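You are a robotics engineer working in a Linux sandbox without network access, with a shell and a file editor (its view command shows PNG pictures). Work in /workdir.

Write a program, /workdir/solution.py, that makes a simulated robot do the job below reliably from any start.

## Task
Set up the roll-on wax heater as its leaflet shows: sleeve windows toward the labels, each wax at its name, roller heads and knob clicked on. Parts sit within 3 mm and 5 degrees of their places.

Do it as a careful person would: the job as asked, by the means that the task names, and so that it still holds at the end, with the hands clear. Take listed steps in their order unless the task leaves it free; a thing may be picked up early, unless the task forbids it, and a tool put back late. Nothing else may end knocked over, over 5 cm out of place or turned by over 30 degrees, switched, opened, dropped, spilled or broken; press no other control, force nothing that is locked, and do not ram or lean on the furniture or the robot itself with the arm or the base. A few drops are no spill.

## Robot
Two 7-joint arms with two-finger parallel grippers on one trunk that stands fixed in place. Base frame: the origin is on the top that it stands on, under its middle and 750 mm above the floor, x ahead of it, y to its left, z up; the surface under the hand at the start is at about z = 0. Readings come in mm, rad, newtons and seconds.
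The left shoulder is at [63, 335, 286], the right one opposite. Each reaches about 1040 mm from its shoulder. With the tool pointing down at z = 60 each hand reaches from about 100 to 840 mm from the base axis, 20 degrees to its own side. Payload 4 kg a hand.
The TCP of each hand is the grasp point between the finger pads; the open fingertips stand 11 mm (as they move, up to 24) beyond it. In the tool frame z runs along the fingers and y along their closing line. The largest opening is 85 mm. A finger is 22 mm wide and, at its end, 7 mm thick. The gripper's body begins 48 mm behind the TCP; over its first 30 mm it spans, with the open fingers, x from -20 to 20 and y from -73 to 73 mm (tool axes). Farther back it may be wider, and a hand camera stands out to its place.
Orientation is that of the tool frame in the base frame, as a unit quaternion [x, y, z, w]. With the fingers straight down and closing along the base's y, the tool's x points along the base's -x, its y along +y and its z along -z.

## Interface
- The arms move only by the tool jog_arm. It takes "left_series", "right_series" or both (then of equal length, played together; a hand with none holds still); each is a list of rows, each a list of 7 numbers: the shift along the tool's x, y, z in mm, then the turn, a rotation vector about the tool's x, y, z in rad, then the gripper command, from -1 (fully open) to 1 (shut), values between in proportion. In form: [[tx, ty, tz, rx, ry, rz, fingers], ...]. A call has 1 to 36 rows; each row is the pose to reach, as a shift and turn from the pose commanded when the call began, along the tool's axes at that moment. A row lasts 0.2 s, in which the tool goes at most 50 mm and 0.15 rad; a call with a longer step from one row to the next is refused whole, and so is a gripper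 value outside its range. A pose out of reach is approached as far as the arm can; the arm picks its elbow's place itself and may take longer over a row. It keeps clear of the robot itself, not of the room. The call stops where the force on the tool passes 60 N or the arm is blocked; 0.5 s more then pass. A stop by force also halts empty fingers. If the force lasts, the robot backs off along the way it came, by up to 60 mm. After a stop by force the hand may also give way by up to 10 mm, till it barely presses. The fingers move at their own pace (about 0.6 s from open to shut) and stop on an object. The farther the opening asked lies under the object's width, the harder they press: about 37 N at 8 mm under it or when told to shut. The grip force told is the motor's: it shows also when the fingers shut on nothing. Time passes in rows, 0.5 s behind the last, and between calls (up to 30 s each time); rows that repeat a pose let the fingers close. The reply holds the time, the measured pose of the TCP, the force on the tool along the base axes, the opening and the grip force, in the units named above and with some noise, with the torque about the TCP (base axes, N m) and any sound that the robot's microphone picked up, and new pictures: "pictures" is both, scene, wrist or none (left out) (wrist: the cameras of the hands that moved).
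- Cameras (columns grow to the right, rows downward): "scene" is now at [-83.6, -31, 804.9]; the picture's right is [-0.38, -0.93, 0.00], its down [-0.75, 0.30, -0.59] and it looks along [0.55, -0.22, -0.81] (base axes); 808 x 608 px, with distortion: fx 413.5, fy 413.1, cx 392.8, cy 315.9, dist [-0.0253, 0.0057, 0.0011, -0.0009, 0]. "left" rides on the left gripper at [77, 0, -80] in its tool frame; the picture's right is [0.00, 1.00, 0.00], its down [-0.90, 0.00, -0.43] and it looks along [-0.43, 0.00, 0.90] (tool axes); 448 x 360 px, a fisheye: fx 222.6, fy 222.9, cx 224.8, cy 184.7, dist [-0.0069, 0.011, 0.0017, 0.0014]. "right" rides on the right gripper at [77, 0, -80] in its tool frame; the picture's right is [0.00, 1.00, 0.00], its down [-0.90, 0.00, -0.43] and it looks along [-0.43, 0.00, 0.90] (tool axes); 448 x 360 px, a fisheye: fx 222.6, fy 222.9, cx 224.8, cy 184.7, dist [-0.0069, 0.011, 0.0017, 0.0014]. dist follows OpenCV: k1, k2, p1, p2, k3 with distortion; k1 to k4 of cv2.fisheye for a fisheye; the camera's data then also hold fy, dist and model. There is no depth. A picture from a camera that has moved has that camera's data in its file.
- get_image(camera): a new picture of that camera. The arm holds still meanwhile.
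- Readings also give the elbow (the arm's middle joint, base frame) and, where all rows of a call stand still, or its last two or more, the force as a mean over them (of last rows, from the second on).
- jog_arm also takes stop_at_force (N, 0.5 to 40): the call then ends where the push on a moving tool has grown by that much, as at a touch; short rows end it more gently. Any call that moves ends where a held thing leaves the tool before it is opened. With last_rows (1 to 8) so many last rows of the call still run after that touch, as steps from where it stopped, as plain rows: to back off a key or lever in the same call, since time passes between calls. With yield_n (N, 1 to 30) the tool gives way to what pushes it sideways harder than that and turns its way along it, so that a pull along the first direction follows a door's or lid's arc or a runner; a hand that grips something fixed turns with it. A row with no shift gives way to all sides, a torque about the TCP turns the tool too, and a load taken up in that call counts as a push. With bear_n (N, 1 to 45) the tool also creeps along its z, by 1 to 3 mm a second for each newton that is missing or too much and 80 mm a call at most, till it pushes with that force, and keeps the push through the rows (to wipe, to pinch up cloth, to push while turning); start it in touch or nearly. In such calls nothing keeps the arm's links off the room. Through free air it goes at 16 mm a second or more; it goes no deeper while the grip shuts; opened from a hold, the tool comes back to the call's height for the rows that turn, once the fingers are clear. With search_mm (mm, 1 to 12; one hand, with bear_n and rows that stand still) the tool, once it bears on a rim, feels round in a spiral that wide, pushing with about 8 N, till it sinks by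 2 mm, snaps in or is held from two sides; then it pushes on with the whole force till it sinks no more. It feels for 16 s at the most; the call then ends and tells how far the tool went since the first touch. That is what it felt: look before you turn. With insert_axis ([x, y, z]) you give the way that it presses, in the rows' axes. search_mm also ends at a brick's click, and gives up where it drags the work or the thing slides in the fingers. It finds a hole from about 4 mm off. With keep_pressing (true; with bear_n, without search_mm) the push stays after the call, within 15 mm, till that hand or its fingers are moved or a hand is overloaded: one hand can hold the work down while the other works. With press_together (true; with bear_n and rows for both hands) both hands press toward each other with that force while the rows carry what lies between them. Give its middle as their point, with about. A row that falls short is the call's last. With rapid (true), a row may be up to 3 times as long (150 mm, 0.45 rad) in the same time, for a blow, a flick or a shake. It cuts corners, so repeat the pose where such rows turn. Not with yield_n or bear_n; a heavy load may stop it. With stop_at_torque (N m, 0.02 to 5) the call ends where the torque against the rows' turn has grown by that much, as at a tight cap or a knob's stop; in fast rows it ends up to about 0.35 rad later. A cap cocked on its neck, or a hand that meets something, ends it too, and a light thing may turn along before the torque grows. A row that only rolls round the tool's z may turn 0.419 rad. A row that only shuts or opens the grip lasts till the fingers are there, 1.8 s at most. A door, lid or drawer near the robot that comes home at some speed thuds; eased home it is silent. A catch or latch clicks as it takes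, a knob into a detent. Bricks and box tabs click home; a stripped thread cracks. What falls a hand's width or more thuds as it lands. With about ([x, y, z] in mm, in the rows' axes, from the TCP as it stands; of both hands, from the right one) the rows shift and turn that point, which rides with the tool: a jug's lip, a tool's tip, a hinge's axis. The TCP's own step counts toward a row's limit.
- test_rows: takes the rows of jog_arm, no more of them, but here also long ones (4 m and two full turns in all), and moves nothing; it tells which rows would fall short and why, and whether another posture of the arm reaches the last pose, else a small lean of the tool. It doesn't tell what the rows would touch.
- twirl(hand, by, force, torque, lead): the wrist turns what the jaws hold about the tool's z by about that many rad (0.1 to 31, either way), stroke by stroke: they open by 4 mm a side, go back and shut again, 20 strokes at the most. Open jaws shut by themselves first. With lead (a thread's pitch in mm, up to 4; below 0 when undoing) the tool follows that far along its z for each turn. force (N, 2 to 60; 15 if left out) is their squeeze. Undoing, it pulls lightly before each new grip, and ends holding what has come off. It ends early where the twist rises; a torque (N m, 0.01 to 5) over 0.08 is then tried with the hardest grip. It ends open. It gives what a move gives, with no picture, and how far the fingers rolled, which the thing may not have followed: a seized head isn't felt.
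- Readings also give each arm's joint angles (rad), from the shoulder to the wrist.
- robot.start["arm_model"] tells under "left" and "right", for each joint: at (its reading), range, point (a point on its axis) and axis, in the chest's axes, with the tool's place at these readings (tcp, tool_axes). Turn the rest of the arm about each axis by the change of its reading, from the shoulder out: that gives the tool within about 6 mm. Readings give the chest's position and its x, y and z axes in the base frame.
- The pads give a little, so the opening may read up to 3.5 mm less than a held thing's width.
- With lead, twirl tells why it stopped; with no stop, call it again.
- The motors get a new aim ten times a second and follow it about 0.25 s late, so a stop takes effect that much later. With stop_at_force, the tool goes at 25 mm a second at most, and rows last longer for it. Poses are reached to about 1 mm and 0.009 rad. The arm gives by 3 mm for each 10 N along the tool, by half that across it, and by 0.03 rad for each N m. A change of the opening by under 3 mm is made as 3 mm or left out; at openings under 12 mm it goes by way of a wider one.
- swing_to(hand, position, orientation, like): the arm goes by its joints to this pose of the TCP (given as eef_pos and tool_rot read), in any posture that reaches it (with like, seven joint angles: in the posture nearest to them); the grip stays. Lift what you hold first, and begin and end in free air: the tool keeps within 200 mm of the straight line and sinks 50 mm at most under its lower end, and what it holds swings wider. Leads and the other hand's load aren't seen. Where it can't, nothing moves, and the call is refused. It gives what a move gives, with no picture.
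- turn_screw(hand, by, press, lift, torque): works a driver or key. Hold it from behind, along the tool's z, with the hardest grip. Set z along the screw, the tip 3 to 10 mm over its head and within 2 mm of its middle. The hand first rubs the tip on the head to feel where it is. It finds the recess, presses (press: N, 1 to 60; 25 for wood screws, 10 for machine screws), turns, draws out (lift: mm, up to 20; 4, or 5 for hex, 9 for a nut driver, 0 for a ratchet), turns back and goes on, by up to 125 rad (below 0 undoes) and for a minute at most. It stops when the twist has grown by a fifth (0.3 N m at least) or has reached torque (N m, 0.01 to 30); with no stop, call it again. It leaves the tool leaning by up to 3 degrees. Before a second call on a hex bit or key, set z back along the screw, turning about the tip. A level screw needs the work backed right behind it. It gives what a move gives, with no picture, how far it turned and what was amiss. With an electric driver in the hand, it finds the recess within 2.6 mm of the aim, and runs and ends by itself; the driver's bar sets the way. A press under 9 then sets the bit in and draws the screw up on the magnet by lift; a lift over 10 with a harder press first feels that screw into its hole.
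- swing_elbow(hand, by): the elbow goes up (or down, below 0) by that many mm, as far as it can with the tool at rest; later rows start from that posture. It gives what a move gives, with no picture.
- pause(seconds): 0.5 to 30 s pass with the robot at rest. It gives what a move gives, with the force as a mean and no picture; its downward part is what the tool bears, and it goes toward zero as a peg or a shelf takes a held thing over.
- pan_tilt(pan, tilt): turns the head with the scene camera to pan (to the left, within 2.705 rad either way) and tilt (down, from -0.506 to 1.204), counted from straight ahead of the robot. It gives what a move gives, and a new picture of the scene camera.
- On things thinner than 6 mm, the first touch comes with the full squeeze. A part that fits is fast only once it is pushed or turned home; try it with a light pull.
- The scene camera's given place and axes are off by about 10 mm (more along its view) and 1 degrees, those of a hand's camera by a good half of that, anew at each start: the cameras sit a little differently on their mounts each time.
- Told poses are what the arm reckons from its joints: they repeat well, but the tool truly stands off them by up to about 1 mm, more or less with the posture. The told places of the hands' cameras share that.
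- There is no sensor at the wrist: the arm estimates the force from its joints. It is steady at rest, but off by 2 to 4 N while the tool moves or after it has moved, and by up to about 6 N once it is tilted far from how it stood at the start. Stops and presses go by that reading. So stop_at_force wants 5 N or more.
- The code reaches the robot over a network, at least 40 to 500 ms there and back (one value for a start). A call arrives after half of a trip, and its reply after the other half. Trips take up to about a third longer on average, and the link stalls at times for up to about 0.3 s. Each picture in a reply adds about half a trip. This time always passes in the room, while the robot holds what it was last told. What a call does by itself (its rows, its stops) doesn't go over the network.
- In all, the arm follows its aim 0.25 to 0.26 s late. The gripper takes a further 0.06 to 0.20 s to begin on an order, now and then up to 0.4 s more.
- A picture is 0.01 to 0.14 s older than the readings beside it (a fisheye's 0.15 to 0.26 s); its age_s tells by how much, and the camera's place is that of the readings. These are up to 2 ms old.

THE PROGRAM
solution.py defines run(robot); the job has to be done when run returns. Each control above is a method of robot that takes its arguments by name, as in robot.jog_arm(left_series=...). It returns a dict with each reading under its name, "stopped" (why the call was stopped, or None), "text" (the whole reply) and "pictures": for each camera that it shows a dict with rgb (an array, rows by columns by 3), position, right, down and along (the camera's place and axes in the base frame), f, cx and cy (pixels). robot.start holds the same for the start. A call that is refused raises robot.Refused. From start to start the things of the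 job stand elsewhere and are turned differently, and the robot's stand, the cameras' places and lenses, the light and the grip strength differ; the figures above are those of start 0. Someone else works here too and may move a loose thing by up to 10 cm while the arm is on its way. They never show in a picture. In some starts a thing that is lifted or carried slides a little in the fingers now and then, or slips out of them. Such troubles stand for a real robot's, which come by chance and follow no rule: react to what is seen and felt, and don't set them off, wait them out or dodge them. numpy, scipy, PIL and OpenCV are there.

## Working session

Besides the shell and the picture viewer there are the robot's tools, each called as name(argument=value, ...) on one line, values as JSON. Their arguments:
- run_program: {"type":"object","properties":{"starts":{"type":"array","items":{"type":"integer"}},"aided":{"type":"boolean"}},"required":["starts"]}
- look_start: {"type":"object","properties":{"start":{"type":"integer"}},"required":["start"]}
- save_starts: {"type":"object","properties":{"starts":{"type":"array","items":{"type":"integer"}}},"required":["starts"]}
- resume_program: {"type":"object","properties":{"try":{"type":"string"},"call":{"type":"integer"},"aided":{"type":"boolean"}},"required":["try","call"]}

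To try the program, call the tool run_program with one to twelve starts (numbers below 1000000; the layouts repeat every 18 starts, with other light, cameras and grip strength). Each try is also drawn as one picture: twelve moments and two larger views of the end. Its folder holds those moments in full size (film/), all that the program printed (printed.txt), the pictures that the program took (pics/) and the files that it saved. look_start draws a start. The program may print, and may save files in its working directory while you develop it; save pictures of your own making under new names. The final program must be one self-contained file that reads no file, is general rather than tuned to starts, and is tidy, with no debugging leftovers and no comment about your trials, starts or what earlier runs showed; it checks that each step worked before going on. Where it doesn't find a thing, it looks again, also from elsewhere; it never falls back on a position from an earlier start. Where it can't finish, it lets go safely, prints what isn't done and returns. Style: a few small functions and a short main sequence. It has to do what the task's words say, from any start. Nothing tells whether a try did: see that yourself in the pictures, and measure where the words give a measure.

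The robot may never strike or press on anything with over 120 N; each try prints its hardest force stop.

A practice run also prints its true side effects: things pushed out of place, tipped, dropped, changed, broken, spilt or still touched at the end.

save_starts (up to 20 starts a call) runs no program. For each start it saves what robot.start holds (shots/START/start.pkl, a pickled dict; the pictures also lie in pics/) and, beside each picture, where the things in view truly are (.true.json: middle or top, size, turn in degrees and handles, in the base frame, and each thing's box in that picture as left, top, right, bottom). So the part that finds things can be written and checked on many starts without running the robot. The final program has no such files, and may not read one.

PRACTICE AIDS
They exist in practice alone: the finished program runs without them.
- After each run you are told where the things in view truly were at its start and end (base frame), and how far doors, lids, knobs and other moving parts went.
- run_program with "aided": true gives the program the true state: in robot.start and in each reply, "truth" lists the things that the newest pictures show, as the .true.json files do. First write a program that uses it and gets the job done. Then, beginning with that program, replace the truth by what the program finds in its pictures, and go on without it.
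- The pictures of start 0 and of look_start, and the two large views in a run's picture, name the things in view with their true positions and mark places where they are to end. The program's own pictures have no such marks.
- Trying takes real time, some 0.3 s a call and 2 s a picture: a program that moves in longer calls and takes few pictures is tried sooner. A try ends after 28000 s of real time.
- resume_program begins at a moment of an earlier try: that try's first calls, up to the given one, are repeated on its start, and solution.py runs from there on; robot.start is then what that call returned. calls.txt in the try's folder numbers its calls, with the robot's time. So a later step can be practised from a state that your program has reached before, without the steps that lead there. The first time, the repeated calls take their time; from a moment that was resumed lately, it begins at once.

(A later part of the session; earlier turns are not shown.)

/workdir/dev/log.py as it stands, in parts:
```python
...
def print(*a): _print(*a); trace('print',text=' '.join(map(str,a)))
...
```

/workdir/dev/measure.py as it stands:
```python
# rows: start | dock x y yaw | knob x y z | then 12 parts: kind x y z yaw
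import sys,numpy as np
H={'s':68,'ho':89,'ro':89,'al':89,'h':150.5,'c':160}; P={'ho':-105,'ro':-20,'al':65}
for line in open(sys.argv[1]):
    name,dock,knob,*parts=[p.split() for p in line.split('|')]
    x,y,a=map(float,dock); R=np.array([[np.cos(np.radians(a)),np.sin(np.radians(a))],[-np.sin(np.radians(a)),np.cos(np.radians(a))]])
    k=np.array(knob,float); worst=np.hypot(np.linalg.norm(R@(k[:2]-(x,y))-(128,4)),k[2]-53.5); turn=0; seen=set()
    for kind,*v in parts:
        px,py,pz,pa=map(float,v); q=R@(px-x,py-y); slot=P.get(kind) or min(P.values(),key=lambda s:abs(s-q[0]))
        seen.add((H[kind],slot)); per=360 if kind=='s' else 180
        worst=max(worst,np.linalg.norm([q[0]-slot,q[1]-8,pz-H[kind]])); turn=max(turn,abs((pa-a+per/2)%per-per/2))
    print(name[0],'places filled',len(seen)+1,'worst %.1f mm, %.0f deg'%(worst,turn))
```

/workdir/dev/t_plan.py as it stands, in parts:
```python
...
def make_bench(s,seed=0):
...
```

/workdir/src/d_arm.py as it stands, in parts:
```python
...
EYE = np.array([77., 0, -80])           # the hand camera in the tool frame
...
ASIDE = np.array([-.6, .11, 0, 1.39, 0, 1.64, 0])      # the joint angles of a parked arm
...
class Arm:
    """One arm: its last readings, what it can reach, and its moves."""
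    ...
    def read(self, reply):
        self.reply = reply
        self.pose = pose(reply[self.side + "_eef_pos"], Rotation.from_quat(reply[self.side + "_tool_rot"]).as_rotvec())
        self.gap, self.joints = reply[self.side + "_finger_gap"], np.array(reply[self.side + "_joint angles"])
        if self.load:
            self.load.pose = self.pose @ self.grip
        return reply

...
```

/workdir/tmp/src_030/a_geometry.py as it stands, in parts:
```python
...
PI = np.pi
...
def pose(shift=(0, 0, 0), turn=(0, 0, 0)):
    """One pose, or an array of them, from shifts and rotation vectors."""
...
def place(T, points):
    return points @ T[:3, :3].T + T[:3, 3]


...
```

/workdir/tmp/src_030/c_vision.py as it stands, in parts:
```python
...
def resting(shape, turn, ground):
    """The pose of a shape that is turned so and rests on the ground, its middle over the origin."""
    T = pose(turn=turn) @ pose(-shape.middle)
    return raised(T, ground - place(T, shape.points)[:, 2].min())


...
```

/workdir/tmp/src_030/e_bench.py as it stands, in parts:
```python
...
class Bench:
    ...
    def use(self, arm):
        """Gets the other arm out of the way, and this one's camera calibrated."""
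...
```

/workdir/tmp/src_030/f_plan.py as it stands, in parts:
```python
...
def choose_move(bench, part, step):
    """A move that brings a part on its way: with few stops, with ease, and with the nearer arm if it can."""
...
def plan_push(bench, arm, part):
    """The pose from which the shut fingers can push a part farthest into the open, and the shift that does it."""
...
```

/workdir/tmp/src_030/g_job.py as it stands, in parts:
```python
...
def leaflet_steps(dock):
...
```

```bash
cd /workdir && cat > tmp/end_030.txt <<'E'
118|497 282 -135|409 188 54|s 577 350 68 -135|ho 577 350 89 45|c 577 349 160 45|s 516 290 68 -135|ro 516 290 89 -135|c 456 230 160 -135|s 457 230 68 -135|al 456 230 89 -135|c 516 289 160 -135|h 456 230 150 45|h 577 350 151 45|h 516 290 150 -135
119|391 -246 -45|485 -334 54|s 443 -287 68 -45|ho 324 -167 89 -45|c 443 -287 160 134|s 383 -227 68 -45|ro 383 -227 89 135|c 383 -227 160 -45|s 324 -167 68 -45|al 443 -287 89 134|c 324 -167 160 134|h 443 -287 150 134|h 383 -227 150 -45|h 324 -167 150 135
120|427 -210 -45|520 -298 54|s 418 -191 68 -44|ho 357 -131 89 -45|c 357 -130 160 -45|s 478 -251 68 -44|ro 417 -191 89 135|c 477 -251 160 135|s 357 -131 68 -45|al 477 -250 89 -44|c 418 -191 160 135|h 357 -131 151 135|h 417 -191 150 135|h 477 -250 150 -46
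121|467 -262 -46|559 -351 54|s 519 -303 68 -46|ho 400 -181 89 134|c 520 -302 160 -45|s 400 -181 68 -46|ro 460 -242 89 -46|c 400 -180 160 -46|s 460 -242 68 -46|al 520 -303 89 -46|c 460 -242 160 134|h 520 -303 150 -46|h 460 -242 150 -46|h 400 -181 151 -46
122|497 281 -135|409 188 54|s 577 350 68 -135|ho 577 350 89 45|c 518 289 160 45|s 517 290 68 -135|ro 518 290 89 -135|c 457 230 160 45|s 457 230 68 -135|al 457 230 89 45|c 578 350 160 -135|h 457 230 151 -135|h 518 290 151 45|h 577 350 150 -135
123|462 -246 -45|555 -334 54|s 513 -286 68 -45|ho 393 -166 89 -44|c 393 -165 160 -45|s 393 -166 68 -45|ro 453 -225 89 -45|c 453 -225 160 -45|s 453 -225 68 -45|al 512 -286 89 -45|c 512 -286 160 135|h 512 -286 150 -45|h 453 -225 151 -45|h 393 -166 151 -45
124|509 -289 140|408 -210 54|s 453 -254 68 140|ho 585 -363 89 -40|c 454 -254 160 -40|s 585 -363 68 140|ro 519 -309 89 -40|c 519 -308 160 140|s 519 -309 68 140|al 454 -254 89 -40|c 585 -362 160 140|h 519 -309 150 -40|h 454 -254 150 140|h 585 -363 150 -40
125|497 -282 -45|591 -369 54|s 548 -322 68 -45|ho 429 -202 89 135|c 488 -262 160 -45|s 489 -262 68 -45|ro 488 -262 89 135|c 549 -322 160 135|s 429 -202 68 -45|al 548 -322 89 135|c 429 -202 160 135|h 429 -202 150 135|h 488 -262 150 -45|h 548 -322 151 -45
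126|498 -281 -45|591 -369 54|s 550 -321 68 -45|ho 429 -201 89 -45|c 550 -321 160 135|s 489 -261 68 -45|ro 489 -261 89 -45|c 490 -261 160 -45|s 430 -201 68 -45|al 549 -321 89 135|c 430 -201 160 135|h 429 -201 151 -45|h 549 -321 150 -45|h 489 -261 150 -45
134|356 -281 -45|449 -369 54|s 407 -322 68 -45|ho 287 -202 89 -45|c 407 -322 160 -45|s 287 -202 68 -45|ro 347 -262 89 -46|c 288 -202 160 -45|s 347 -262 68 -45|al 407 -322 89 -45|c 347 -262 160 134|h 407 -322 150 -45|h 347 -262 150 -46|h 287 -202 150 135
E
python3 dev/measure.py tmp/end_030.txt; md5sum solution.py
```

```text
118 places filled 13 worst 1.7 mm, 0 deg
119 places filled 13 worst 1.9 mm, 1 deg
120 places filled 13 worst 1.8 mm, 1 deg
121 places filled 13 worst 2.4 mm, 1 deg
122 places filled 13 worst 1.4 mm, 0 deg
123 places filled 13 worst 1.7 mm, 1 deg
124 places filled 13 worst 1.2 mm, 0 deg
125 places filled 13 worst 1.1 mm, 0 deg
126 places filled 13 worst 0.9 mm, 0 deg
134 places filled 13 worst 1.1 mm, 1 deg
9645fe4f2af0af7d038e8f12b32bea99  solution.py
```

run_program(starts=[127,128,129,130,131,132,133,135,152,30011])

```text
start 127: the program ran to its end; ended at 1208 s after 501 calls; force stops 0; side effects: none; picture: runs/031_start127/film.png
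truly, at the start (base frame, mm): heater dock middle [428.0, -216.0, 32.0], turned -46.0 degrees; heating sleeve middle [55.0, -162.0, 44.0], turned -24.0 degrees; honey roll-on cartridge middle [687.0, -400.0, 63.0], turned 122.0 degrees; roller cover middle [190.0, -140.0, 20.0], turned -46.0 degrees; heating sleeve middle [199.0, -47.0, 52.0], turned 54.0 degrees; rose roll-on cartridge middle [611.0, -529.0, 63.0], turned -78.0 degrees; roller cover middle [263.0, -100.0, 20.0], turned -129.0 degrees; heating sleeve middle [219.0, 61.0, 52.0], turned -168.0 degrees; aloe roll-on cartridge middle [352.0, -427.0, 17.0], turned 159.0 degrees; roller cover middle [290.0, -42.0, 20.0], turned -46.0 degrees; roller head middle [473.0, -403.0, 23.0], turned -43.0 degrees; roller head middle [548.0, -406.0, 23.0], turned -46.0 degrees; roller head middle [598.0, -357.0, 23.0], turned -46.0 degrees; heat knob middle [312.0, -275.0, 18.0], turned -15.0 degrees; wax heater leaflet middle [514.0, -26.0, 133.0], turned -49.0 degrees; wax board middle [398.0, -245.0, 4.0], turned -46.0 degrees
truly, at the end (base frame, mm): heater dock middle [428.0, -215.0, 32.0], turned -46.0 degrees; heating sleeve middle [480.0, -256.0, 68.0], turned -46.0 degrees; honey roll-on cartridge middle [361.0, -135.0, 89.0], turned -46.0 degrees; roller cover middle [421.0, -196.0, 160.0], turned -46.0 degrees; heating sleeve middle [421.0, -195.0, 68.0], turned -46.0 degrees; rose roll-on cartridge middle [420.0, -195.0, 89.0], turned -46.0 degrees; roller cover middle [481.0, -256.0, 160.0], turned 134.0 degrees; heating sleeve middle [361.0, -135.0, 68.0], turned -46.0 degrees; aloe roll-on cartridge middle [480.0, -256.0, 89.0], turned -46.0 degrees; roller cover middle [362.0, -135.0, 160.0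], turned -46.0 degrees; roller head middle [420.0, -195.0, 151.0], turned -46.0 degrees; roller head middle [362.0, -135.0, 151.0], turned 134.0 degrees; roller head middle [480.0, -256.0, 150.0], turned -46.0 degrees; heat knob middle [520.0, -304.0, 54.0], turned -139.0 degrees
honey sleeve: the sleeve slipped out of the fingers
rose sleeve: the sleeve slipped out of the fingers
honey roller head: the head is not where it was
The heater is set up.

start 128: the program ran to its end; ended at 1320 s after 480 calls; force stops 0; side effects: none; picture: runs/031_start128/film.png
truly, at the start (base frame, mm): heater dock middle [426.0, -211.0, 32.0], turned -45.0 degrees; heating sleeve middle [80.0, -192.0, 44.0], turned -32.0 degrees; honey roll-on cartridge middle [715.0, -426.0, 63.0], turned 90.0 degrees; roller cover middle [205.0, -170.0, 20.0], turned 78.0 degrees; heating sleeve middle [202.0, -49.0, 52.0], turned 175.0 degrees; rose roll-on cartridge middle [476.0, -638.0, 55.0], turned 65.0 degrees; roller cover middle [346.0, -279.0, 20.0], turned 9.0 degrees; heating sleeve middle [218.0, 42.0, 52.0], turned -45.0 degrees; aloe roll-on cartridge middle [648.0, -480.0, 63.0], turned 104.0 degrees; roller cover middle [295.0, -52.0, 20.0], turned -132.0 degrees; roller head middle [499.0, -449.0, 23.0], turned -45.0 degrees; roller head middle [568.0, -416.0, 23.0], turned 68.0 degrees; roller head middle [630.0, -366.0, 23.0], turned -37.0 degrees; heat knob middle [266.0, -226.0, 18.0], turned -127.0 degrees; wax heater leaflet middle [574.0, -89.0, 133.0], turned -45.0 degrees; wax board middle [396.0, -240.0, 4.0], turned -45.0 degrees
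truly, at the end (base frame, mm): heater dock middle [426.0, -211.0, 32.0], turned -45.0 degrees; heating sleeve middle [477.0, -251.0, 68.0], turned -45.0 degrees; honey roll-on cartridge middle [357.0, -131.0, 89.0], turned -44.0 degrees; roller cover middle [357.0, -131.0, 160.0], turned 135.0 degrees; heating sleeve middle [417.0, -191.0, 68.0], turned -45.0 degrees; rose roll-on cartridge middle [417.0, -191.0, 89.0], turned 134.0 degrees; roller cover middle [477.0, -251.0, 160.0], turned 135.0 degrees; heating sleeve middle [357.0, -131.0, 68.0], turned -45.0 degrees; aloe roll-on cartridge middle [477.0, -251.0, 89.0], turned 135.0 degrees; roller cover middle [417.0, -191.0, 160.0], turned 135.0 degrees; roller head middle [417.0, -191.0, 150.0], turned -45.0 degrees; roller head middle [357.0, -131.0, 150.0], turned -45.0 degrees; roller head middle [477.0, -251.0, 151.0], turned -45.0 degrees; heat knob middle [519.0, -299.0, 54.0], turned 99.0 degrees
rose cover: the cover is not where it was
The heater is set up.

start 129: the program ran to its end; ended at 1135 s after 471 calls; force stops 0; side effects: none; picture: runs/031_start129/film.png
truly, at the start (base frame, mm): heater dock middle [505.0, -297.0, 32.0], turned -46.0 degrees; heating sleeve middle [196.0, -143.0, 52.0], turned -46.0 degrees; honey roll-on cartridge middle [771.0, -508.0, 63.0], turned -24.0 degrees; roller cover middle [268.0, -220.0, 20.0], turned -46.0 degrees; heating sleeve middle [230.0, -63.0, 52.0], turned -102.0 degrees; rose roll-on cartridge middle [543.0, -663.0, 55.0], turned -13.0 degrees; roller cover middle [337.0, -186.0, 20.0], turned 137.0 degrees; heating sleeve middle [418.0, -17.0, 44.0], turned -119.0 degrees; aloe roll-on cartridge middle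 [731.0, -573.0, 63.0], turned -99.0 degrees; roller cover middle [369.0, -122.0, 20.0], turned -46.0 degrees; roller head middle [529.0, -470.0, 23.0], turned 118.0 degrees; roller head middle [662.0, -521.0, 23.0], turned 103.0 degrees; roller head middle [712.0, -448.0, 23.0], turned -112.0 degrees; heat knob middle [364.0, -274.0, 18.0], turned 131.0 degrees; wax board middle [475.0, -326.0, 4.0], turned -46.0 degrees; wax heater leaflet middle [682.0, -197.0, 133.0], turned -43.0 degrees
truly, at the end (base frame, mm): heater dock middle [506.0, -297.0, 32.0], turned -46.0 degrees; heating sleeve middle [558.0, -337.0, 68.0], turned -46.0 degrees; honey roll-on cartridge middle [439.0, -216.0, 89.0], turned -46.0 degrees; roller cover middle [558.0, -337.0, 160.0], turned -46.0 degrees; heating sleeve middle [499.0, -277.0, 68.0], turned -46.0 degrees; rose roll-on cartridge middle [499.0, -277.0, 89.0], turned -46.0 degrees; roller cover middle [499.0, -277.0, 160.0], turned -46.0 degrees; heating sleeve middle [439.0, -215.0, 68.0], turned -46.0 degrees; aloe roll-on cartridge middle [557.0, -337.0, 89.0], turned -46.0 degrees; roller cover middle [439.0, -215.0, 160.0], turned 134.0 degrees; roller head middle [557.0, -337.0, 150.0], turned 134.0 degrees; roller head middle [439.0, -216.0, 150.0], turned 134.0 degrees; roller head middle [499.0, -277.0, 151.0], turned -46.0 degrees; heat knob middle [598.0, -386.0, 54.0], turned -5.0 degrees
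honey roller head: the head is not where it was
The heater is set up.

start 130: the program ran to its end; ended at 1323 s after 496 calls; force stops 0; side effects: none; picture: runs/031_start130/film.png
truly, at the start (base frame, mm): heater dock middle [451.0, -212.0, 32.0], turned -48.0 degrees; heating sleeve middle [58.0, -147.0, 44.0], turned 157.0 degrees; honey roll-on cartridge middle [477.0, -378.0, 63.0], turned 45.0 degrees; roller cover middle [211.0, -106.0, 20.0], turned -141.0 degrees; heating sleeve middle [139.0, 28.0, 52.0], turned -152.0 degrees; rose roll-on cartridge middle [425.0, -612.0, 55.0], turned 136.0 degrees; roller cover middle [313.0, -244.0, 20.0], turned -72.0 degrees; heating sleeve middle [205.0, 83.0, 52.0], turned -4.0 degrees; aloe roll-on cartridge middle [680.0, -431.0, 63.0], turned 126.0 degrees; roller cover middle [308.0, -63.0, 20.0], turned -124.0 degrees; roller head middle [378.0, -349.0, 23.0], turned -62.0 degrees; roller head middle [548.0, -399.0, 23.0], turned -45.0 degrees; roller head middle [622.0, -338.0, 23.0], turned 174.0 degrees; heat knob middle [221.0, -186.0, 18.0], turned -69.0 degrees; wax heater leaflet middle [527.0, -38.0, 133.0], turned -44.0 degrees; wax board middle [396.0, -240.0, 4.0], turned -45.0 degrees
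truly, at the end (base frame, mm): heater dock middle [453.0, -212.0, 32.0], turned -48.0 degrees; heating sleeve middle [502.0, -256.0, 68.0], turned -48.0 degrees; honey roll-on cartridge middle [389.0, -127.0, 89.0], turned -48.0 degrees; roller cover middle [390.0, -127.0, 160.0], turned 132.0 degrees; heating sleeve middle [389.0, -128.0, 68.0], turned -48.0 degrees; rose roll-on cartridge middle [446.0, -191.0, 89.0], turned 132.0 degrees; roller cover middle [445.0, -191.0, 160.0], turned 131.0 degrees; heating sleeve middle [446.0, -191.0, 68.0], turned -48.0 degrees; aloe roll-on cartridge middle [502.0, -256.0, 89.0], turned 132.0 degrees; roller cover middle [503.0, -256.0, 160.0], turned 132.0 degrees; roller head middle [389.0, -127.0, 151.0], turned -48.0 degrees; roller head middle [502.0, -256.0, 150.0], turned -48.0 degrees; roller head middle [446.0, -191.0, 150.0], turned 131.0 degrees; heat knob middle [541.0, -305.0, 54.0], turned -58.0 degrees
honey roller head: the head slipped out of the fingers
rose roller head: the head is not where it was
The heater is set up.

start 131: the program ran to its end; ended at 1861 s after 703 calls; force stops 0; side effects: none; picture: runs/031_start131/film.png
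truly, at the start (base frame, mm): heater dock middle [426.0, -211.0, 32.0], turned -45.0 degrees; heating sleeve middle [93.0, -182.0, 44.0], turned 14.0 degrees; honey roll-on cartridge middle [461.0, -379.0, 63.0], turned 148.0 degrees; roller cover middle [202.0, -102.0, 20.0], turned -101.0 degrees; heating sleeve middle [57.0, 70.0, 19.0], turned -129.0 degrees; rose roll-on cartridge middle [613.0, -614.0, 55.0], turned -83.0 degrees; roller cover middle [340.0, -319.0, 20.0], turned 98.0 degrees; heating sleeve middle [190.0, 90.0, 52.0], turned -92.0 degrees; aloe roll-on cartridge middle [758.0, -358.0, 13.0], turned -20.0 degrees; roller cover middle [315.0, -28.0, 20.0], turned -77.0 degrees; roller head middle [473.0, -476.0, 20.0], turned 152.0 degrees; roller head middle [599.0, -401.0, 23.0], turned -142.0 degrees; roller head middle [632.0, -338.0, 23.0], turned 144.0 degrees; heat knob middle [296.0, -203.0, 18.0], turned -124.0 degrees; wax heater leaflet middle [550.0, -47.0, 133.0], turned -46.0 degrees; wax board middle [396.0, -240.0, 4.0], turned -45.0 degrees
truly, at the end (base frame, mm): heater dock middle [426.0, -210.0, 32.0], turned -45.0 degrees; heating sleeve middle [418.0, -190.0, 68.0], turned -45.0 degrees; honey roll-on cartridge middle [358.0, -130.0, 89.0], turned -45.0 degrees; roller cover middle [419.0, -190.0, 160.0], turned 135.0 degrees; heating sleeve middle [478.0, -250.0, 68.0], turned -45.0 degrees; rose roll-on cartridge middle [418.0, -190.0, 89.0], turned -45.0 degrees; roller cover middle [478.0, -249.0, 160.0], turned 135.0 degrees; heating sleeve middle [358.0, -130.0, 68.0], turned -45.0 degrees; aloe roll-on cartridge middle [478.0, -250.0, 89.0], turned -45.0 degrees; roller cover middle [358.0, -129.0, 160.0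], turned 135.0 degrees; roller head middle [418.0, -190.0, 150.0], turned 135.0 degrees; roller head middle [358.0, -130.0, 151.0], turned 135.0 degrees; roller head middle [478.0, -250.0, 151.0], turned 135.0 degrees; heat knob middle [519.0, -298.0, 54.0], turned -137.0 degrees
aloe sleeve: the sleeve slipped out of the fingers
The heater is set up.

start 132: the program ran to its end; ended at 1168 s after 446 calls; force stops 0; side effects: none; picture: runs/031_start132/film.png
truly, at the start (base frame, mm): heater dock middle [426.0, -211.0, 32.0], turned -45.0 degrees; heating sleeve middle [127.0, -99.0, 52.0], turned 56.0 degrees; honey roll-on cartridge middle [707.0, -448.0, 63.0], turned 102.0 degrees; roller cover middle [353.0, -315.0, 20.0], turned -151.0 degrees; heating sleeve middle [127.0, -1.0, 52.0], turned 50.0 degrees; rose roll-on cartridge middle [554.0, -489.0, 63.0], turned 7.0 degrees; roller cover middle [297.0, -252.0, 20.0], turned 135.0 degrees; heating sleeve middle [306.0, 39.0, 48.0], turned -167.0 degrees; aloe roll-on cartridge middle [619.0, -424.0, 63.0], turned 133.0 degrees; roller cover middle [333.0, -26.0, 19.0], turned 52.0 degrees; roller head middle [430.0, -387.0, 23.0], turned 150.0 degrees; roller head middle [548.0, -400.0, 23.0], turned -45.0 degrees; roller head middle [598.0, -350.0, 23.0], turned -45.0 degrees; heat knob middle [216.0, -210.0, 16.0], turned -47.0 degrees; wax heater leaflet middle [603.0, -125.0, 133.0], turned -48.0 degrees; wax board middle [396.0, -240.0, 4.0], turned -45.0 degrees
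truly, at the end (base frame, mm): heater dock middle [427.0, -211.0, 32.0], turned -45.0 degrees; heating sleeve middle [358.0, -131.0, 68.0], turned -45.0 degrees; honey roll-on cartridge middle [358.0, -131.0, 89.0], turned -45.0 degrees; roller cover middle [418.0, -190.0, 160.0], turned 135.0 degrees; heating sleeve middle [478.0, -251.0, 68.0], turned -45.0 degrees; rose roll-on cartridge middle [418.0, -191.0, 89.0], turned -45.0 degrees; roller cover middle [358.0, -131.0, 160.0], turned 135.0 degrees; heating sleeve middle [418.0, -191.0, 68.0], turned -45.0 degrees; aloe roll-on cartridge middle [479.0, -251.0, 89.0], turned 134.0 degrees; roller cover middle [479.0, -251.0, 160.0], turned -46.0 degrees; roller head middle [418.0, -191.0, 150.0], turned 135.0 degrees; roller head middle [358.0, -131.0, 151.0], turned 135.0 degrees; roller head middle [479.0, -251.0, 150.0], turned -46.0 degrees; heat knob middle [520.0, -298.0, 54.0], turned 151.0 degrees
The heater is set up.

start 133: the program ran to its end; ended at 1627 s after 629 calls; force stops 0; side effects: none; picture: runs/031_start133/film.png
truly, at the start (base frame, mm): heater dock middle [355.0, -281.0, 32.0], turned -45.0 degrees; heating sleeve middle [54.0, -157.0, 52.0], turned -15.0 degrees; honey roll-on cartridge middle [603.0, -453.0, 63.0], turned 149.0 degrees; roller cover middle [117.0, -209.0, 20.0], turned -45.0 degrees; heating sleeve middle [85.0, -89.0, 52.0], turned 122.0 degrees; rose roll-on cartridge middle [379.0, -668.0, 55.0], turned -105.0 degrees; roller cover middle [166.0, -159.0, 20.0], turned -45.0 degrees; heating sleeve middle [180.0, 30.0, 47.0], turned -10.0 degrees; aloe roll-on cartridge middle [592.0, -673.0, 13.0], turned 10.0 degrees;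 roller cover middle [216.0, -110.0, 20.0], turned -45.0 degrees; roller head middle [368.0, -511.0, 20.0], turned 142.0 degrees; roller head middle [477.0, -470.0, 23.0], turned -45.0 degrees; roller head middle [527.0, -421.0, 23.0], turned -45.0 degrees; heat knob middle [158.0, -255.0, 18.0], turned 0.0 degrees; wax heater leaflet middle [505.0, -156.0, 133.0], turned -51.0 degrees; buffer block middle [713.0, -65.0, 13.0], turned -65.0 degrees
truly, at the end (base frame, mm): heater dock middle [355.0, -282.0, 32.0], turned -45.0 degrees; heating sleeve middle [406.0, -322.0, 68.0], turned -45.0 degrees; honey roll-on cartridge middle [286.0, -202.0, 89.0], turned -45.0 degrees; roller cover middle [405.0, -323.0, 160.0], turned 135.0 degrees; heating sleeve middle [346.0, -262.0, 68.0], turned -45.0 degrees; rose roll-on cartridge middle [345.0, -262.0, 89.0], turned -45.0 degrees; roller cover middle [345.0, -264.0, 160.0], turned -45.0 degrees; heating sleeve middle [286.0, -202.0, 68.0], turned -45.0 degrees; aloe roll-on cartridge middle [405.0, -322.0, 89.0], turned 135.0 degrees; roller cover middle [287.0, -202.0, 160.0], turned 135.0 degrees; roller head middle [405.0, -323.0, 151.0], turned -45.0 degrees; roller head middle [286.0, -202.0, 151.0], turned 135.0 degrees; roller head middle [345.0, -263.0, 151.0], turned -45.0 degrees; heat knob middle [448.0, -370.0, 54.0], turned -101.0 degrees
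knob: the fingers hold 22 mm, not the knob
rose roller head: the head slipped out of the fingers
rose roller head: the head slipped out of the fingers
aloe roller head: the head slipped out of the fingers
The heater is set up.

start 135: the program ran to its end; ended at 1109 s after 447 calls; force stops 0; side effects: none; picture: runs/031_start135/film.png
truly, at the start (base frame, mm): heater dock middle [496.0, -281.0, 32.0], turned -45.0 degrees; heating sleeve middle [194.0, -148.0, 52.0], turned -168.0 degrees; honey roll-on cartridge middle [757.0, -522.0, 63.0], turned -44.0 degrees; roller cover middle [297.0, -297.0, 18.0], turned 37.0 degrees; heating sleeve middle [237.0, -81.0, 52.0], turned -45.0 degrees; rose roll-on cartridge middle [564.0, -649.0, 55.0], turned 180.0 degrees; roller cover middle [271.0, -177.0, 20.0], turned 58.0 degrees; heating sleeve middle [360.0, 21.0, 44.0], turned 74.0 degrees; aloe roll-on cartridge middle [504.0, -459.0, 63.0], turned 142.0 degrees; roller cover middle [357.0, -110.0, 20.0], turned -45.0 degrees; roller head middle [569.0, -520.0, 23.0], turned -45.0 degrees; roller head middle [619.0, -470.0, 23.0], turned -45.0 degrees; roller head middle [695.0, -432.0, 23.0], turned -100.0 degrees; heat knob middle [359.0, -247.0, 18.0], turned -49.0 degrees; wax heater leaflet middle [680.0, -176.0, 133.0], turned -48.0 degrees; wax board middle [467.0, -311.0, 4.0], turned -45.0 degrees
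truly, at the end (base frame, mm): heater dock middle [497.0, -281.0, 32.0], turned -45.0 degrees; heating sleeve middle [488.0, -262.0, 68.0], turned -45.0 degrees; honey roll-on cartridge middle [428.0, -201.0, 89.0], turned -45.0 degrees; roller cover middle [549.0, -322.0, 160.0], turned -45.0 degrees; heating sleeve middle [548.0, -322.0, 68.0], turned -45.0 degrees; rose roll-on cartridge middle [488.0, -262.0, 89.0], turned 135.0 degrees; roller cover middle [489.0, -262.0, 160.0], turned 135.0 degrees; heating sleeve middle [428.0, -201.0, 68.0], turned -45.0 degrees; aloe roll-on cartridge middle [548.0, -322.0, 89.0], turned 135.0 degrees; roller cover middle [429.0, -201.0, 160.0], turned 135.0 degrees; roller head middle [548.0, -322.0, 151.0], turned -45.0 degrees; roller head middle [488.0, -262.0, 150.0], turned -45.0 degrees; roller head middle [428.0, -201.0, 150.0], turned -45.0 degrees; heat knob middle [590.0, -369.0, 54.0], turned -151.0 degrees
The heater is set up.

start 152: the program ran to its end; ended at 2887 s after 792 calls; force stops 0; side effects: none; picture: runs/031_start152/film.png
truly, at the start (base frame, mm): heater dock middle [355.0, -281.0, 32.0], turned -45.0 degrees; heating sleeve middle [-5.0, -229.0, 44.0], turned 10.0 degrees; honey roll-on cartridge middle [684.0, -587.0, 25.0], turned -62.0 degrees; roller cover middle [249.0, -337.0, 20.0], turned 18.0 degrees; heating sleeve middle [58.0, -103.0, 52.0], turned 72.0 degrees; rose roll-on cartridge middle [401.0, -638.0, 25.0], turned -149.0 degrees; roller cover middle [173.0, -124.0, 20.0], turned 90.0 degrees; heating sleeve middle [105.0, 22.0, 51.0], turned 77.0 degrees; aloe roll-on cartridge middle [281.0, -504.0, 13.0], turned 106.0 degrees; roller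 cover middle [260.0, -107.0, 20.0], turned -135.0 degrees; roller head middle [428.0, -520.0, 23.0], turned -45.0 degrees; roller head middle [477.0, -470.0, 23.0], turned -45.0 degrees; roller head middle [527.0, -421.0, 23.0], turned -45.0 degrees; heat knob middle [183.0, -298.0, 18.0], turned -111.0 degrees; wax heater leaflet middle [502.0, -149.0, 133.0], turned -44.0 degrees; wax board middle [325.0, -311.0, 4.0], turned -45.0 degrees
truly, at the end (base frame, mm): heater dock middle [355.0, -282.0, 32.0], turned -45.0 degrees; heating sleeve middle [346.0, -262.0, 68.0], turned -45.0 degrees; honey roll-on cartridge middle [684.0, -587.0, 25.0], turned -62.0 degrees; roller cover middle [249.0, -337.0, 20.0], turned 18.0 degrees; heating sleeve middle [69.0, -79.0, 27.0], turned 41.0 degrees; rose roll-on cartridge middle [401.0, -638.0, 25.0], turned -149.0 degrees; roller cover middle [173.0, -124.0, 20.0], turned 90.0 degrees; heating sleeve middle [286.0, -202.0, 68.0], turned -45.0 degrees; aloe roll-on cartridge middle [281.0, -504.0, 13.0], turned 106.0 degrees; roller cover middle [260.0, -107.0, 20.0], turned -135.0 degrees; roller head middle [428.0, -520.0, 23.0], turned -45.0 degrees; roller head middle [477.0, -470.0, 23.0], turned -45.0 degrees; roller head middle [527.0, -421.0, 23.0], turned -45.0 degrees; heat knob middle [448.0, -369.0, 54.0], turned -138.0 degrees
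honey sleeve: the sleeve slipped out of the fingers
aloe sleeve: the left camera shows the dock too poorly
aloe sleeve: the left camera shows the dock too poorly
aloe sleeve: the left camera shows the dock too poorly
aloe sleeve: the left camera shows the dock too poorly
aloe sleeve: the left camera shows the dock too poorly
aloe sleeve: the left camera shows the dock too poorly
aloe sleeve: the left camera shows the dock too poorly
aloe sleeve: the left camera shows the dock too poorly
aloe sleeve: the left camera shows the dock too poorly
aloe sleeve: the left camera shows the dock too poorly
aloe sleeve: the left camera shows the dock too poorly
aloe sleeve: the left camera shows the dock too poorly
aloe sleeve: the left camera shows the dock too poorly
aloe sleeve: the left camera shows the dock too poorly
aloe sleeve: the left camera shows the dock too poorly
aloe sleeve: the left camera shows the dock too poorly
aloe sleeve: the left camera shows the dock too poorly
aloe sleeve: the left camera shows the dock too poorly
aloe sleeve: the left camera shows the dock too poorly
aloe sleeve: the left camera shows the dock too poorly
aloe sleeve: the left camera shows the dock too poorly
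aloe sleeve: the left camera shows the dock too poorly
aloe sleeve: the left camera shows the dock too poorly
aloe sleeve: the left camera shows the dock too poorly
Not done: aloe sleeve, honey cartridge, rose cartridge, aloe cartridge, honey roller head, rose roller head, aloe roller head, honey cover, rose cover, aloe cover

start 30011: the program ran to its end; ended at 1661 s after 614 calls; force stops 0; side effects: none; picture: runs/031_start30011/film.png
truly, at the start (base frame, mm): heater dock middle [426.0, -211.0, 32.0], turned -45.0 degrees; heating sleeve middle [93.0, -182.0, 44.0], turned 14.0 degrees; honey roll-on cartridge middle [461.0, -379.0, 63.0], turned 148.0 degrees; roller cover middle [202.0, -102.0, 20.0], turned -101.0 degrees; heating sleeve middle [57.0, 70.0, 19.0], turned -129.0 degrees; rose roll-on cartridge middle [613.0, -614.0, 55.0], turned -83.0 degrees; roller cover middle [340.0, -319.0, 20.0], turned 98.0 degrees; heating sleeve middle [190.0, 90.0, 52.0], turned -92.0 degrees; aloe roll-on cartridge middle [758.0, -358.0, 13.0], turned -20.0 degrees; roller cover middle [315.0, -28.0, 20.0], turned -77.0 degrees; roller head middle [473.0, -476.0, 20.0], turned 152.0 degrees; roller head middle [599.0, -401.0, 23.0], turned -142.0 degrees; roller head middle [632.0, -338.0, 23.0], turned 144.0 degrees; heat knob middle [296.0, -203.0, 18.0], turned -124.0 degrees; wax heater leaflet middle [550.0, -47.0, 133.0], turned -46.0 degrees; wax board middle [396.0, -240.0, 4.0], turned -45.0 degrees
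truly, at the end (base frame, mm): heater dock middle [426.0, -210.0, 32.0], turned -45.0 degrees; heating sleeve middle [418.0, -190.0, 68.0], turned -45.0 degrees; honey roll-on cartridge middle [359.0, -131.0, 89.0], turned -44.0 degrees; roller cover middle [418.0, -190.0, 160.0], turned -45.0 degrees; heating sleeve middle [479.0, -251.0, 68.0], turned -45.0 degrees; rose roll-on cartridge middle [418.0, -190.0, 89.0], turned -45.0 degrees; roller cover middle [479.0, -251.0, 160.0], turned -45.0 degrees; heating sleeve middle [358.0, -131.0, 68.0], turned -45.0 degrees; aloe roll-on cartridge middle [479.0, -251.0, 89.0], turned -46.0 degrees; roller cover middle [359.0, -131.0, 160.0], turned 135.0 degrees; roller head middle [359.0, -131.0, 150.0], turned -45.0 degrees; roller head middle [418.0, -190.0, 150.0], turned -45.0 degrees; roller head middle [479.0, -251.0, 150.0], turned 135.0 degrees; heat knob middle [520.0, -298.0, 54.0], turned -72.0 degrees
honey roller head: the head is not where it was
The heater is set up.
```

```bash
cd /workdir; sed -n '/^def calibrate/,/^def best_views/p' src/c_vision.py; sed -n '/^class View/,/def project/p' src/c_vision.py; sed -n '/^def fit_roughly/,/^class Plan/p' src/c_vision.py; ls runs/031_start152/pics/*left.png | head -12;  ls runs/031_start152/pics/*left.png | wc -l; cat $(ls runs/031_start152/pics/*left.json | sed -n 2p) | tr -d ' \n'
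```

```text
def calibrate(arm, dock, views, blockers):
    """Finds from views of the dock how the hand camera sits on its mount, and with that the dock's pose."""
    arm_error = np.diag([.3, .3, .3, .001, .001, .001]) ** 2
    for rough in (True, False):
        sightings = []
        for view in views:
            T, support = (fit_roughly(dock.shape, dock.pose, view, blockers) if rough else
                          fit(dock.shape, dock.pose, [view], blockers, (10, 10, 10, .03, .03, .03), (3, 2, 1.5, 1.5)))
            if score(support) > .45 and support.sum() > 50:
                matrix, _ = normal_equations([match_edges(view, dock.shape, T, 1.5, blockers)], T)
                certainty = inv(inv(matrix + .001 * np.eye(6)) + arm_error)
                sightings.append((view.told, inv(view.pose) @ T, np.linalg.cholesky(certainty).T))
        if len(sightings) < 3:
            raise Trouble(f"the {arm.side} camera shows the dock too poorly")

        def misfit(x):
            mount, where = pose(x[:3], x[3:6]), dock.pose @ pose(x[6:9], x[9:])
            return np.r_[x[:3] / 4, x[3:6] / .01, (where[2, 3] - BOARD_TOP) / .7, where[:2, 2] / .003,
                         np.ravel([root @ between(told @ mount @ seen, where) for told, seen, root in sightings])]

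        x = least_squares(misfit, np.zeros(12), x_scale=np.tile([1, 1, 1, .003, .003, .003], 2)).x
        arm.mount, dock.pose = pose(x[:3], x[3:6]), dock.pose @ pose(x[6:9], x[9:])
    dock.views = views


def best_views(views, thing, blockers, count=4):
class View:
    """A picture with its camera; for a hand camera also the arm, whose fingers hide a part of it."""

    def __init__(self, picture, arm=None):
        self.picture, self.arm = picture, arm
        self.told = frame(*(np.array(picture[key], float) for key in ("right", "down", "along", "position")))
        self.fingers = NOTHING
        if arm:
            self.fingers = arm.pose @ grown(hand_blocks(arm.gap, fingertip(arm.gap))[:9], 1)

    @property
    def pose(self):
        return self.told @ self.arm.mount if self.arm else self.told

    @cached_property
    def image(self):
        """The picture, smoothed, with its greys made neutral and its brightness made alike."""
        rgb = cv2.GaussianBlur(self.picture["rgb"].astype(np.float32), (0, 0), .6)
        greys = rgb[(rgb.min(2) > 60) & (rgb.max(2) < 245) & (rgb.min(2) > .72 * rgb.max(2))]
        return rgb / (np.median(greys / greys.mean(1, keepdims=True), 0) * np.percentile(greys, 75)).astype(np.float32)

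    @cached_property
    def colours(self):
        """How well each pixel suits each of the COLOURS; glare suits any light colour in part."""
        hue, saturation, value = cv2.split(cv2.cvtColor(cv2.GaussianBlur(self.image, (0, 0), .7), cv2.COLOR_RGB2HSV))
        glare = ramp(self.picture["rgb"].min(2), 235, 250)
        tints = [ramp(abs((hue - middle + 180) % 360 - 180), 1.3 * spread, .8 * spread) * ramp(value, .1, .2)
                 * ramp(saturation, .6 * least, 1.4 * least) for middle, spread, least in HUES.values()]
        grey = np.maximum(1 - np.max(tints, 0), glare)
        pale = value * (1 - saturation)
        ink = ramp(pale / (cv2.morphologyEx(pale, cv2.MORPH_CLOSE, np.ones((31, 31))) + .01), .88, .6)
        tints = np.maximum([*tints, np.max(tints[:len(WAXES)], 0)], .7 * glare)
        return (255 * np.array([*tints, grey, ink, np.ones_like(grey)])).astype(np.uint8)

    def project(self, points):
def fit_roughly(shape, T, view, blockers):
    """Fits a large thing to one view whose camera may be well off its told place, from several starts if need be."""
    fits = []
    for shift in sorted(product(range(-28, 29, 14), range(-28, 29, 14), [0]), key=norm):
        fits.append(fit(shape, T @ pose(shift), [view], blockers, (12, 12, 12, .03, .03, .03), WIDE))
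        if score(fits[-1][1]) > .65:
            break
    return max(fits, key=merit)


class Plan:
runs/031_start152/pics/000_left.png
1
```

View /workdir/runs/031_start152/film.png

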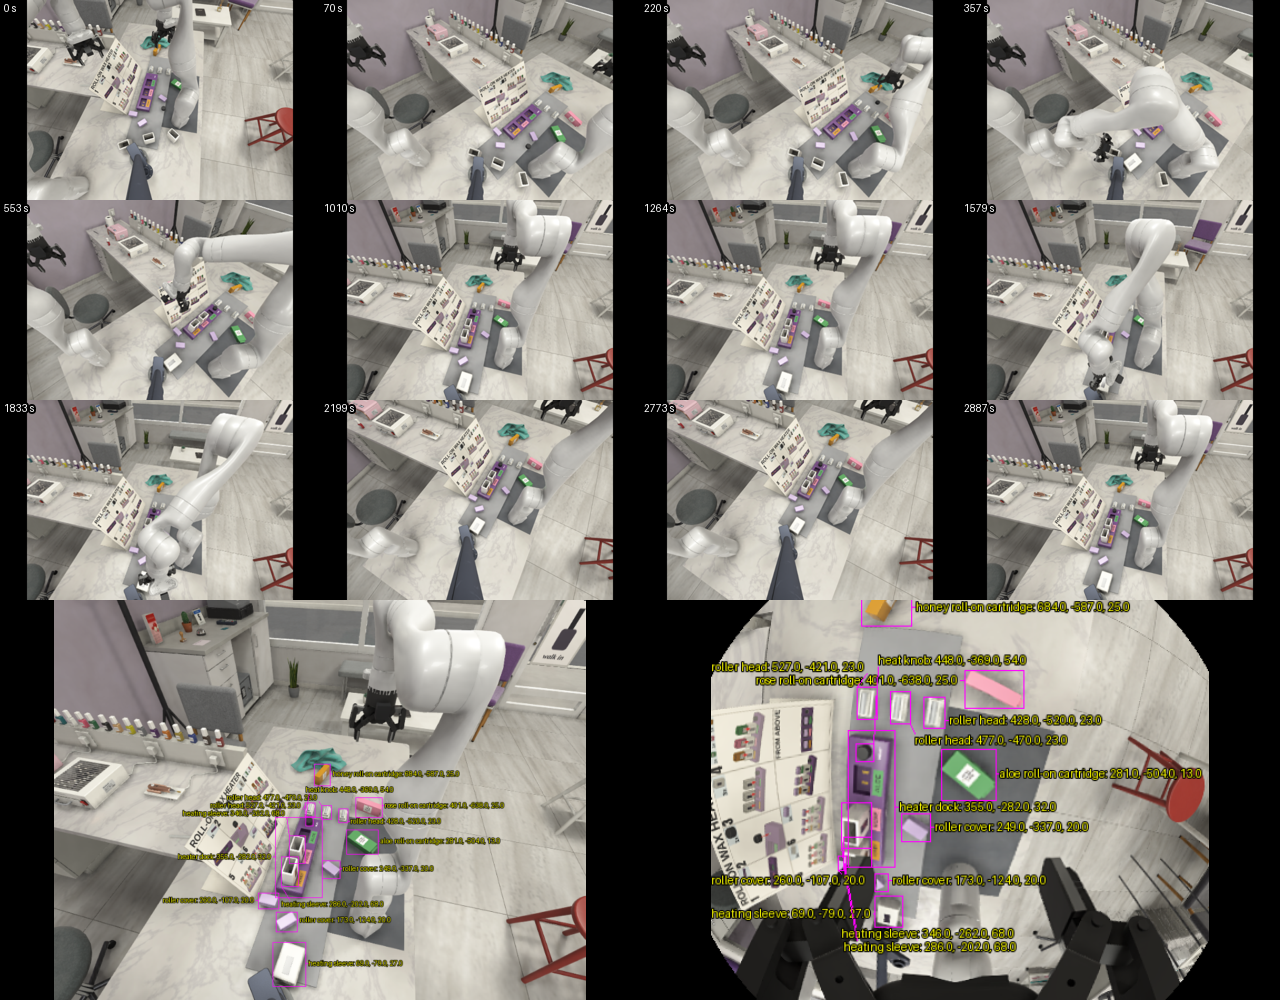

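```bash
cd /workdir && cat > dev/t_other.py <<'E'
exec(open('/workdir/dev/t_plan.py').read().split("if __name__")[0])
def state(s,k):
    b=make_bench(s); steps=leaflet_steps(b.dock)
    for step in steps[:k]:
        part=[p for p in b.loose if p.kind==step.kind][0]; part.pose=step.goal; step.part=part; b.loose.remove(part); b.seated.append(part)
    for a in b.arms: a.joints=ASIDE
    return b,steps
def follow(self,path,gap=None): self.pose=path[-1]
Arm.follow=follow; Arm.look=lambda self: [place(self.pose,EYE)]
got=[]
def calibrate(arm,dock,views,blockers): got.append(np.array([place(inv(dock.pose),v[0]) for v in views]).round())
if __name__=='__main__':
    for s,k in ((8,0),(8,2),(8,3),(8,12),(0,12),(16,12),(10,7),(5,7)):
        b,steps=state(s,k); got.clear(); b.use(b.arms[1]); print('layout',s,'seated',k,'views',[len(g) for g in got],got[-1].astype(int).tolist() if len(sys.argv)>1 else '')
    b,steps=state(8,3); part=[p for p in b.loose if p.kind=='sleeve'][0]
    for turn in (PI/2*X,-PI/2*X):
        part.pose=pose((69,-79,0),np.radians(41)*Z)@resting(part.shape,turn,8); m=choose_move(b,part,steps[3])
        print(m and (m.arm.side,round(m.cost,1),m.end[:3,3].round()))
        try: print('push',plan_push(b,b.arms[0],part)[1][:3,3])
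        except Trouble as e: print(e)
E
python3 dev/t_other.py; grep -n "swing_to\|pan_tilt" runs/031_start152/calls.txt | head -8
```

```text
layout 8 seated 0 views [3, 7] 
layout 8 seated 2 views [3, 7] 
layout 8 seated 3 views [0, 2] 
layout 8 seated 12 views [0, 1] 
layout 0 seated 12 views [0, 1] 
layout 16 seated 12 views [0, 1] 
layout 10 seated 7 views [0, 1] 
layout 5 seated 7 views [0, 1] 
('left', np.float64(7.9), array([ 583., -505.,    8.]))
push [-13.46 -50.23   0.  ]
('left', np.float64(9.5), array([  35., -117.,   27.]))
push [-13.46 -50.23   0.  ]
2:2 9.0 s swing_to
4:4 18.4 s swing_to
5:5 19.9 s pan_tilt
196:196 545.9 s swing_to
206:206 579.5 s swing_to
216:216 613.7 s swing_to
226:226 647.9 s swing_to
241:241 685.6 s swing_to
```

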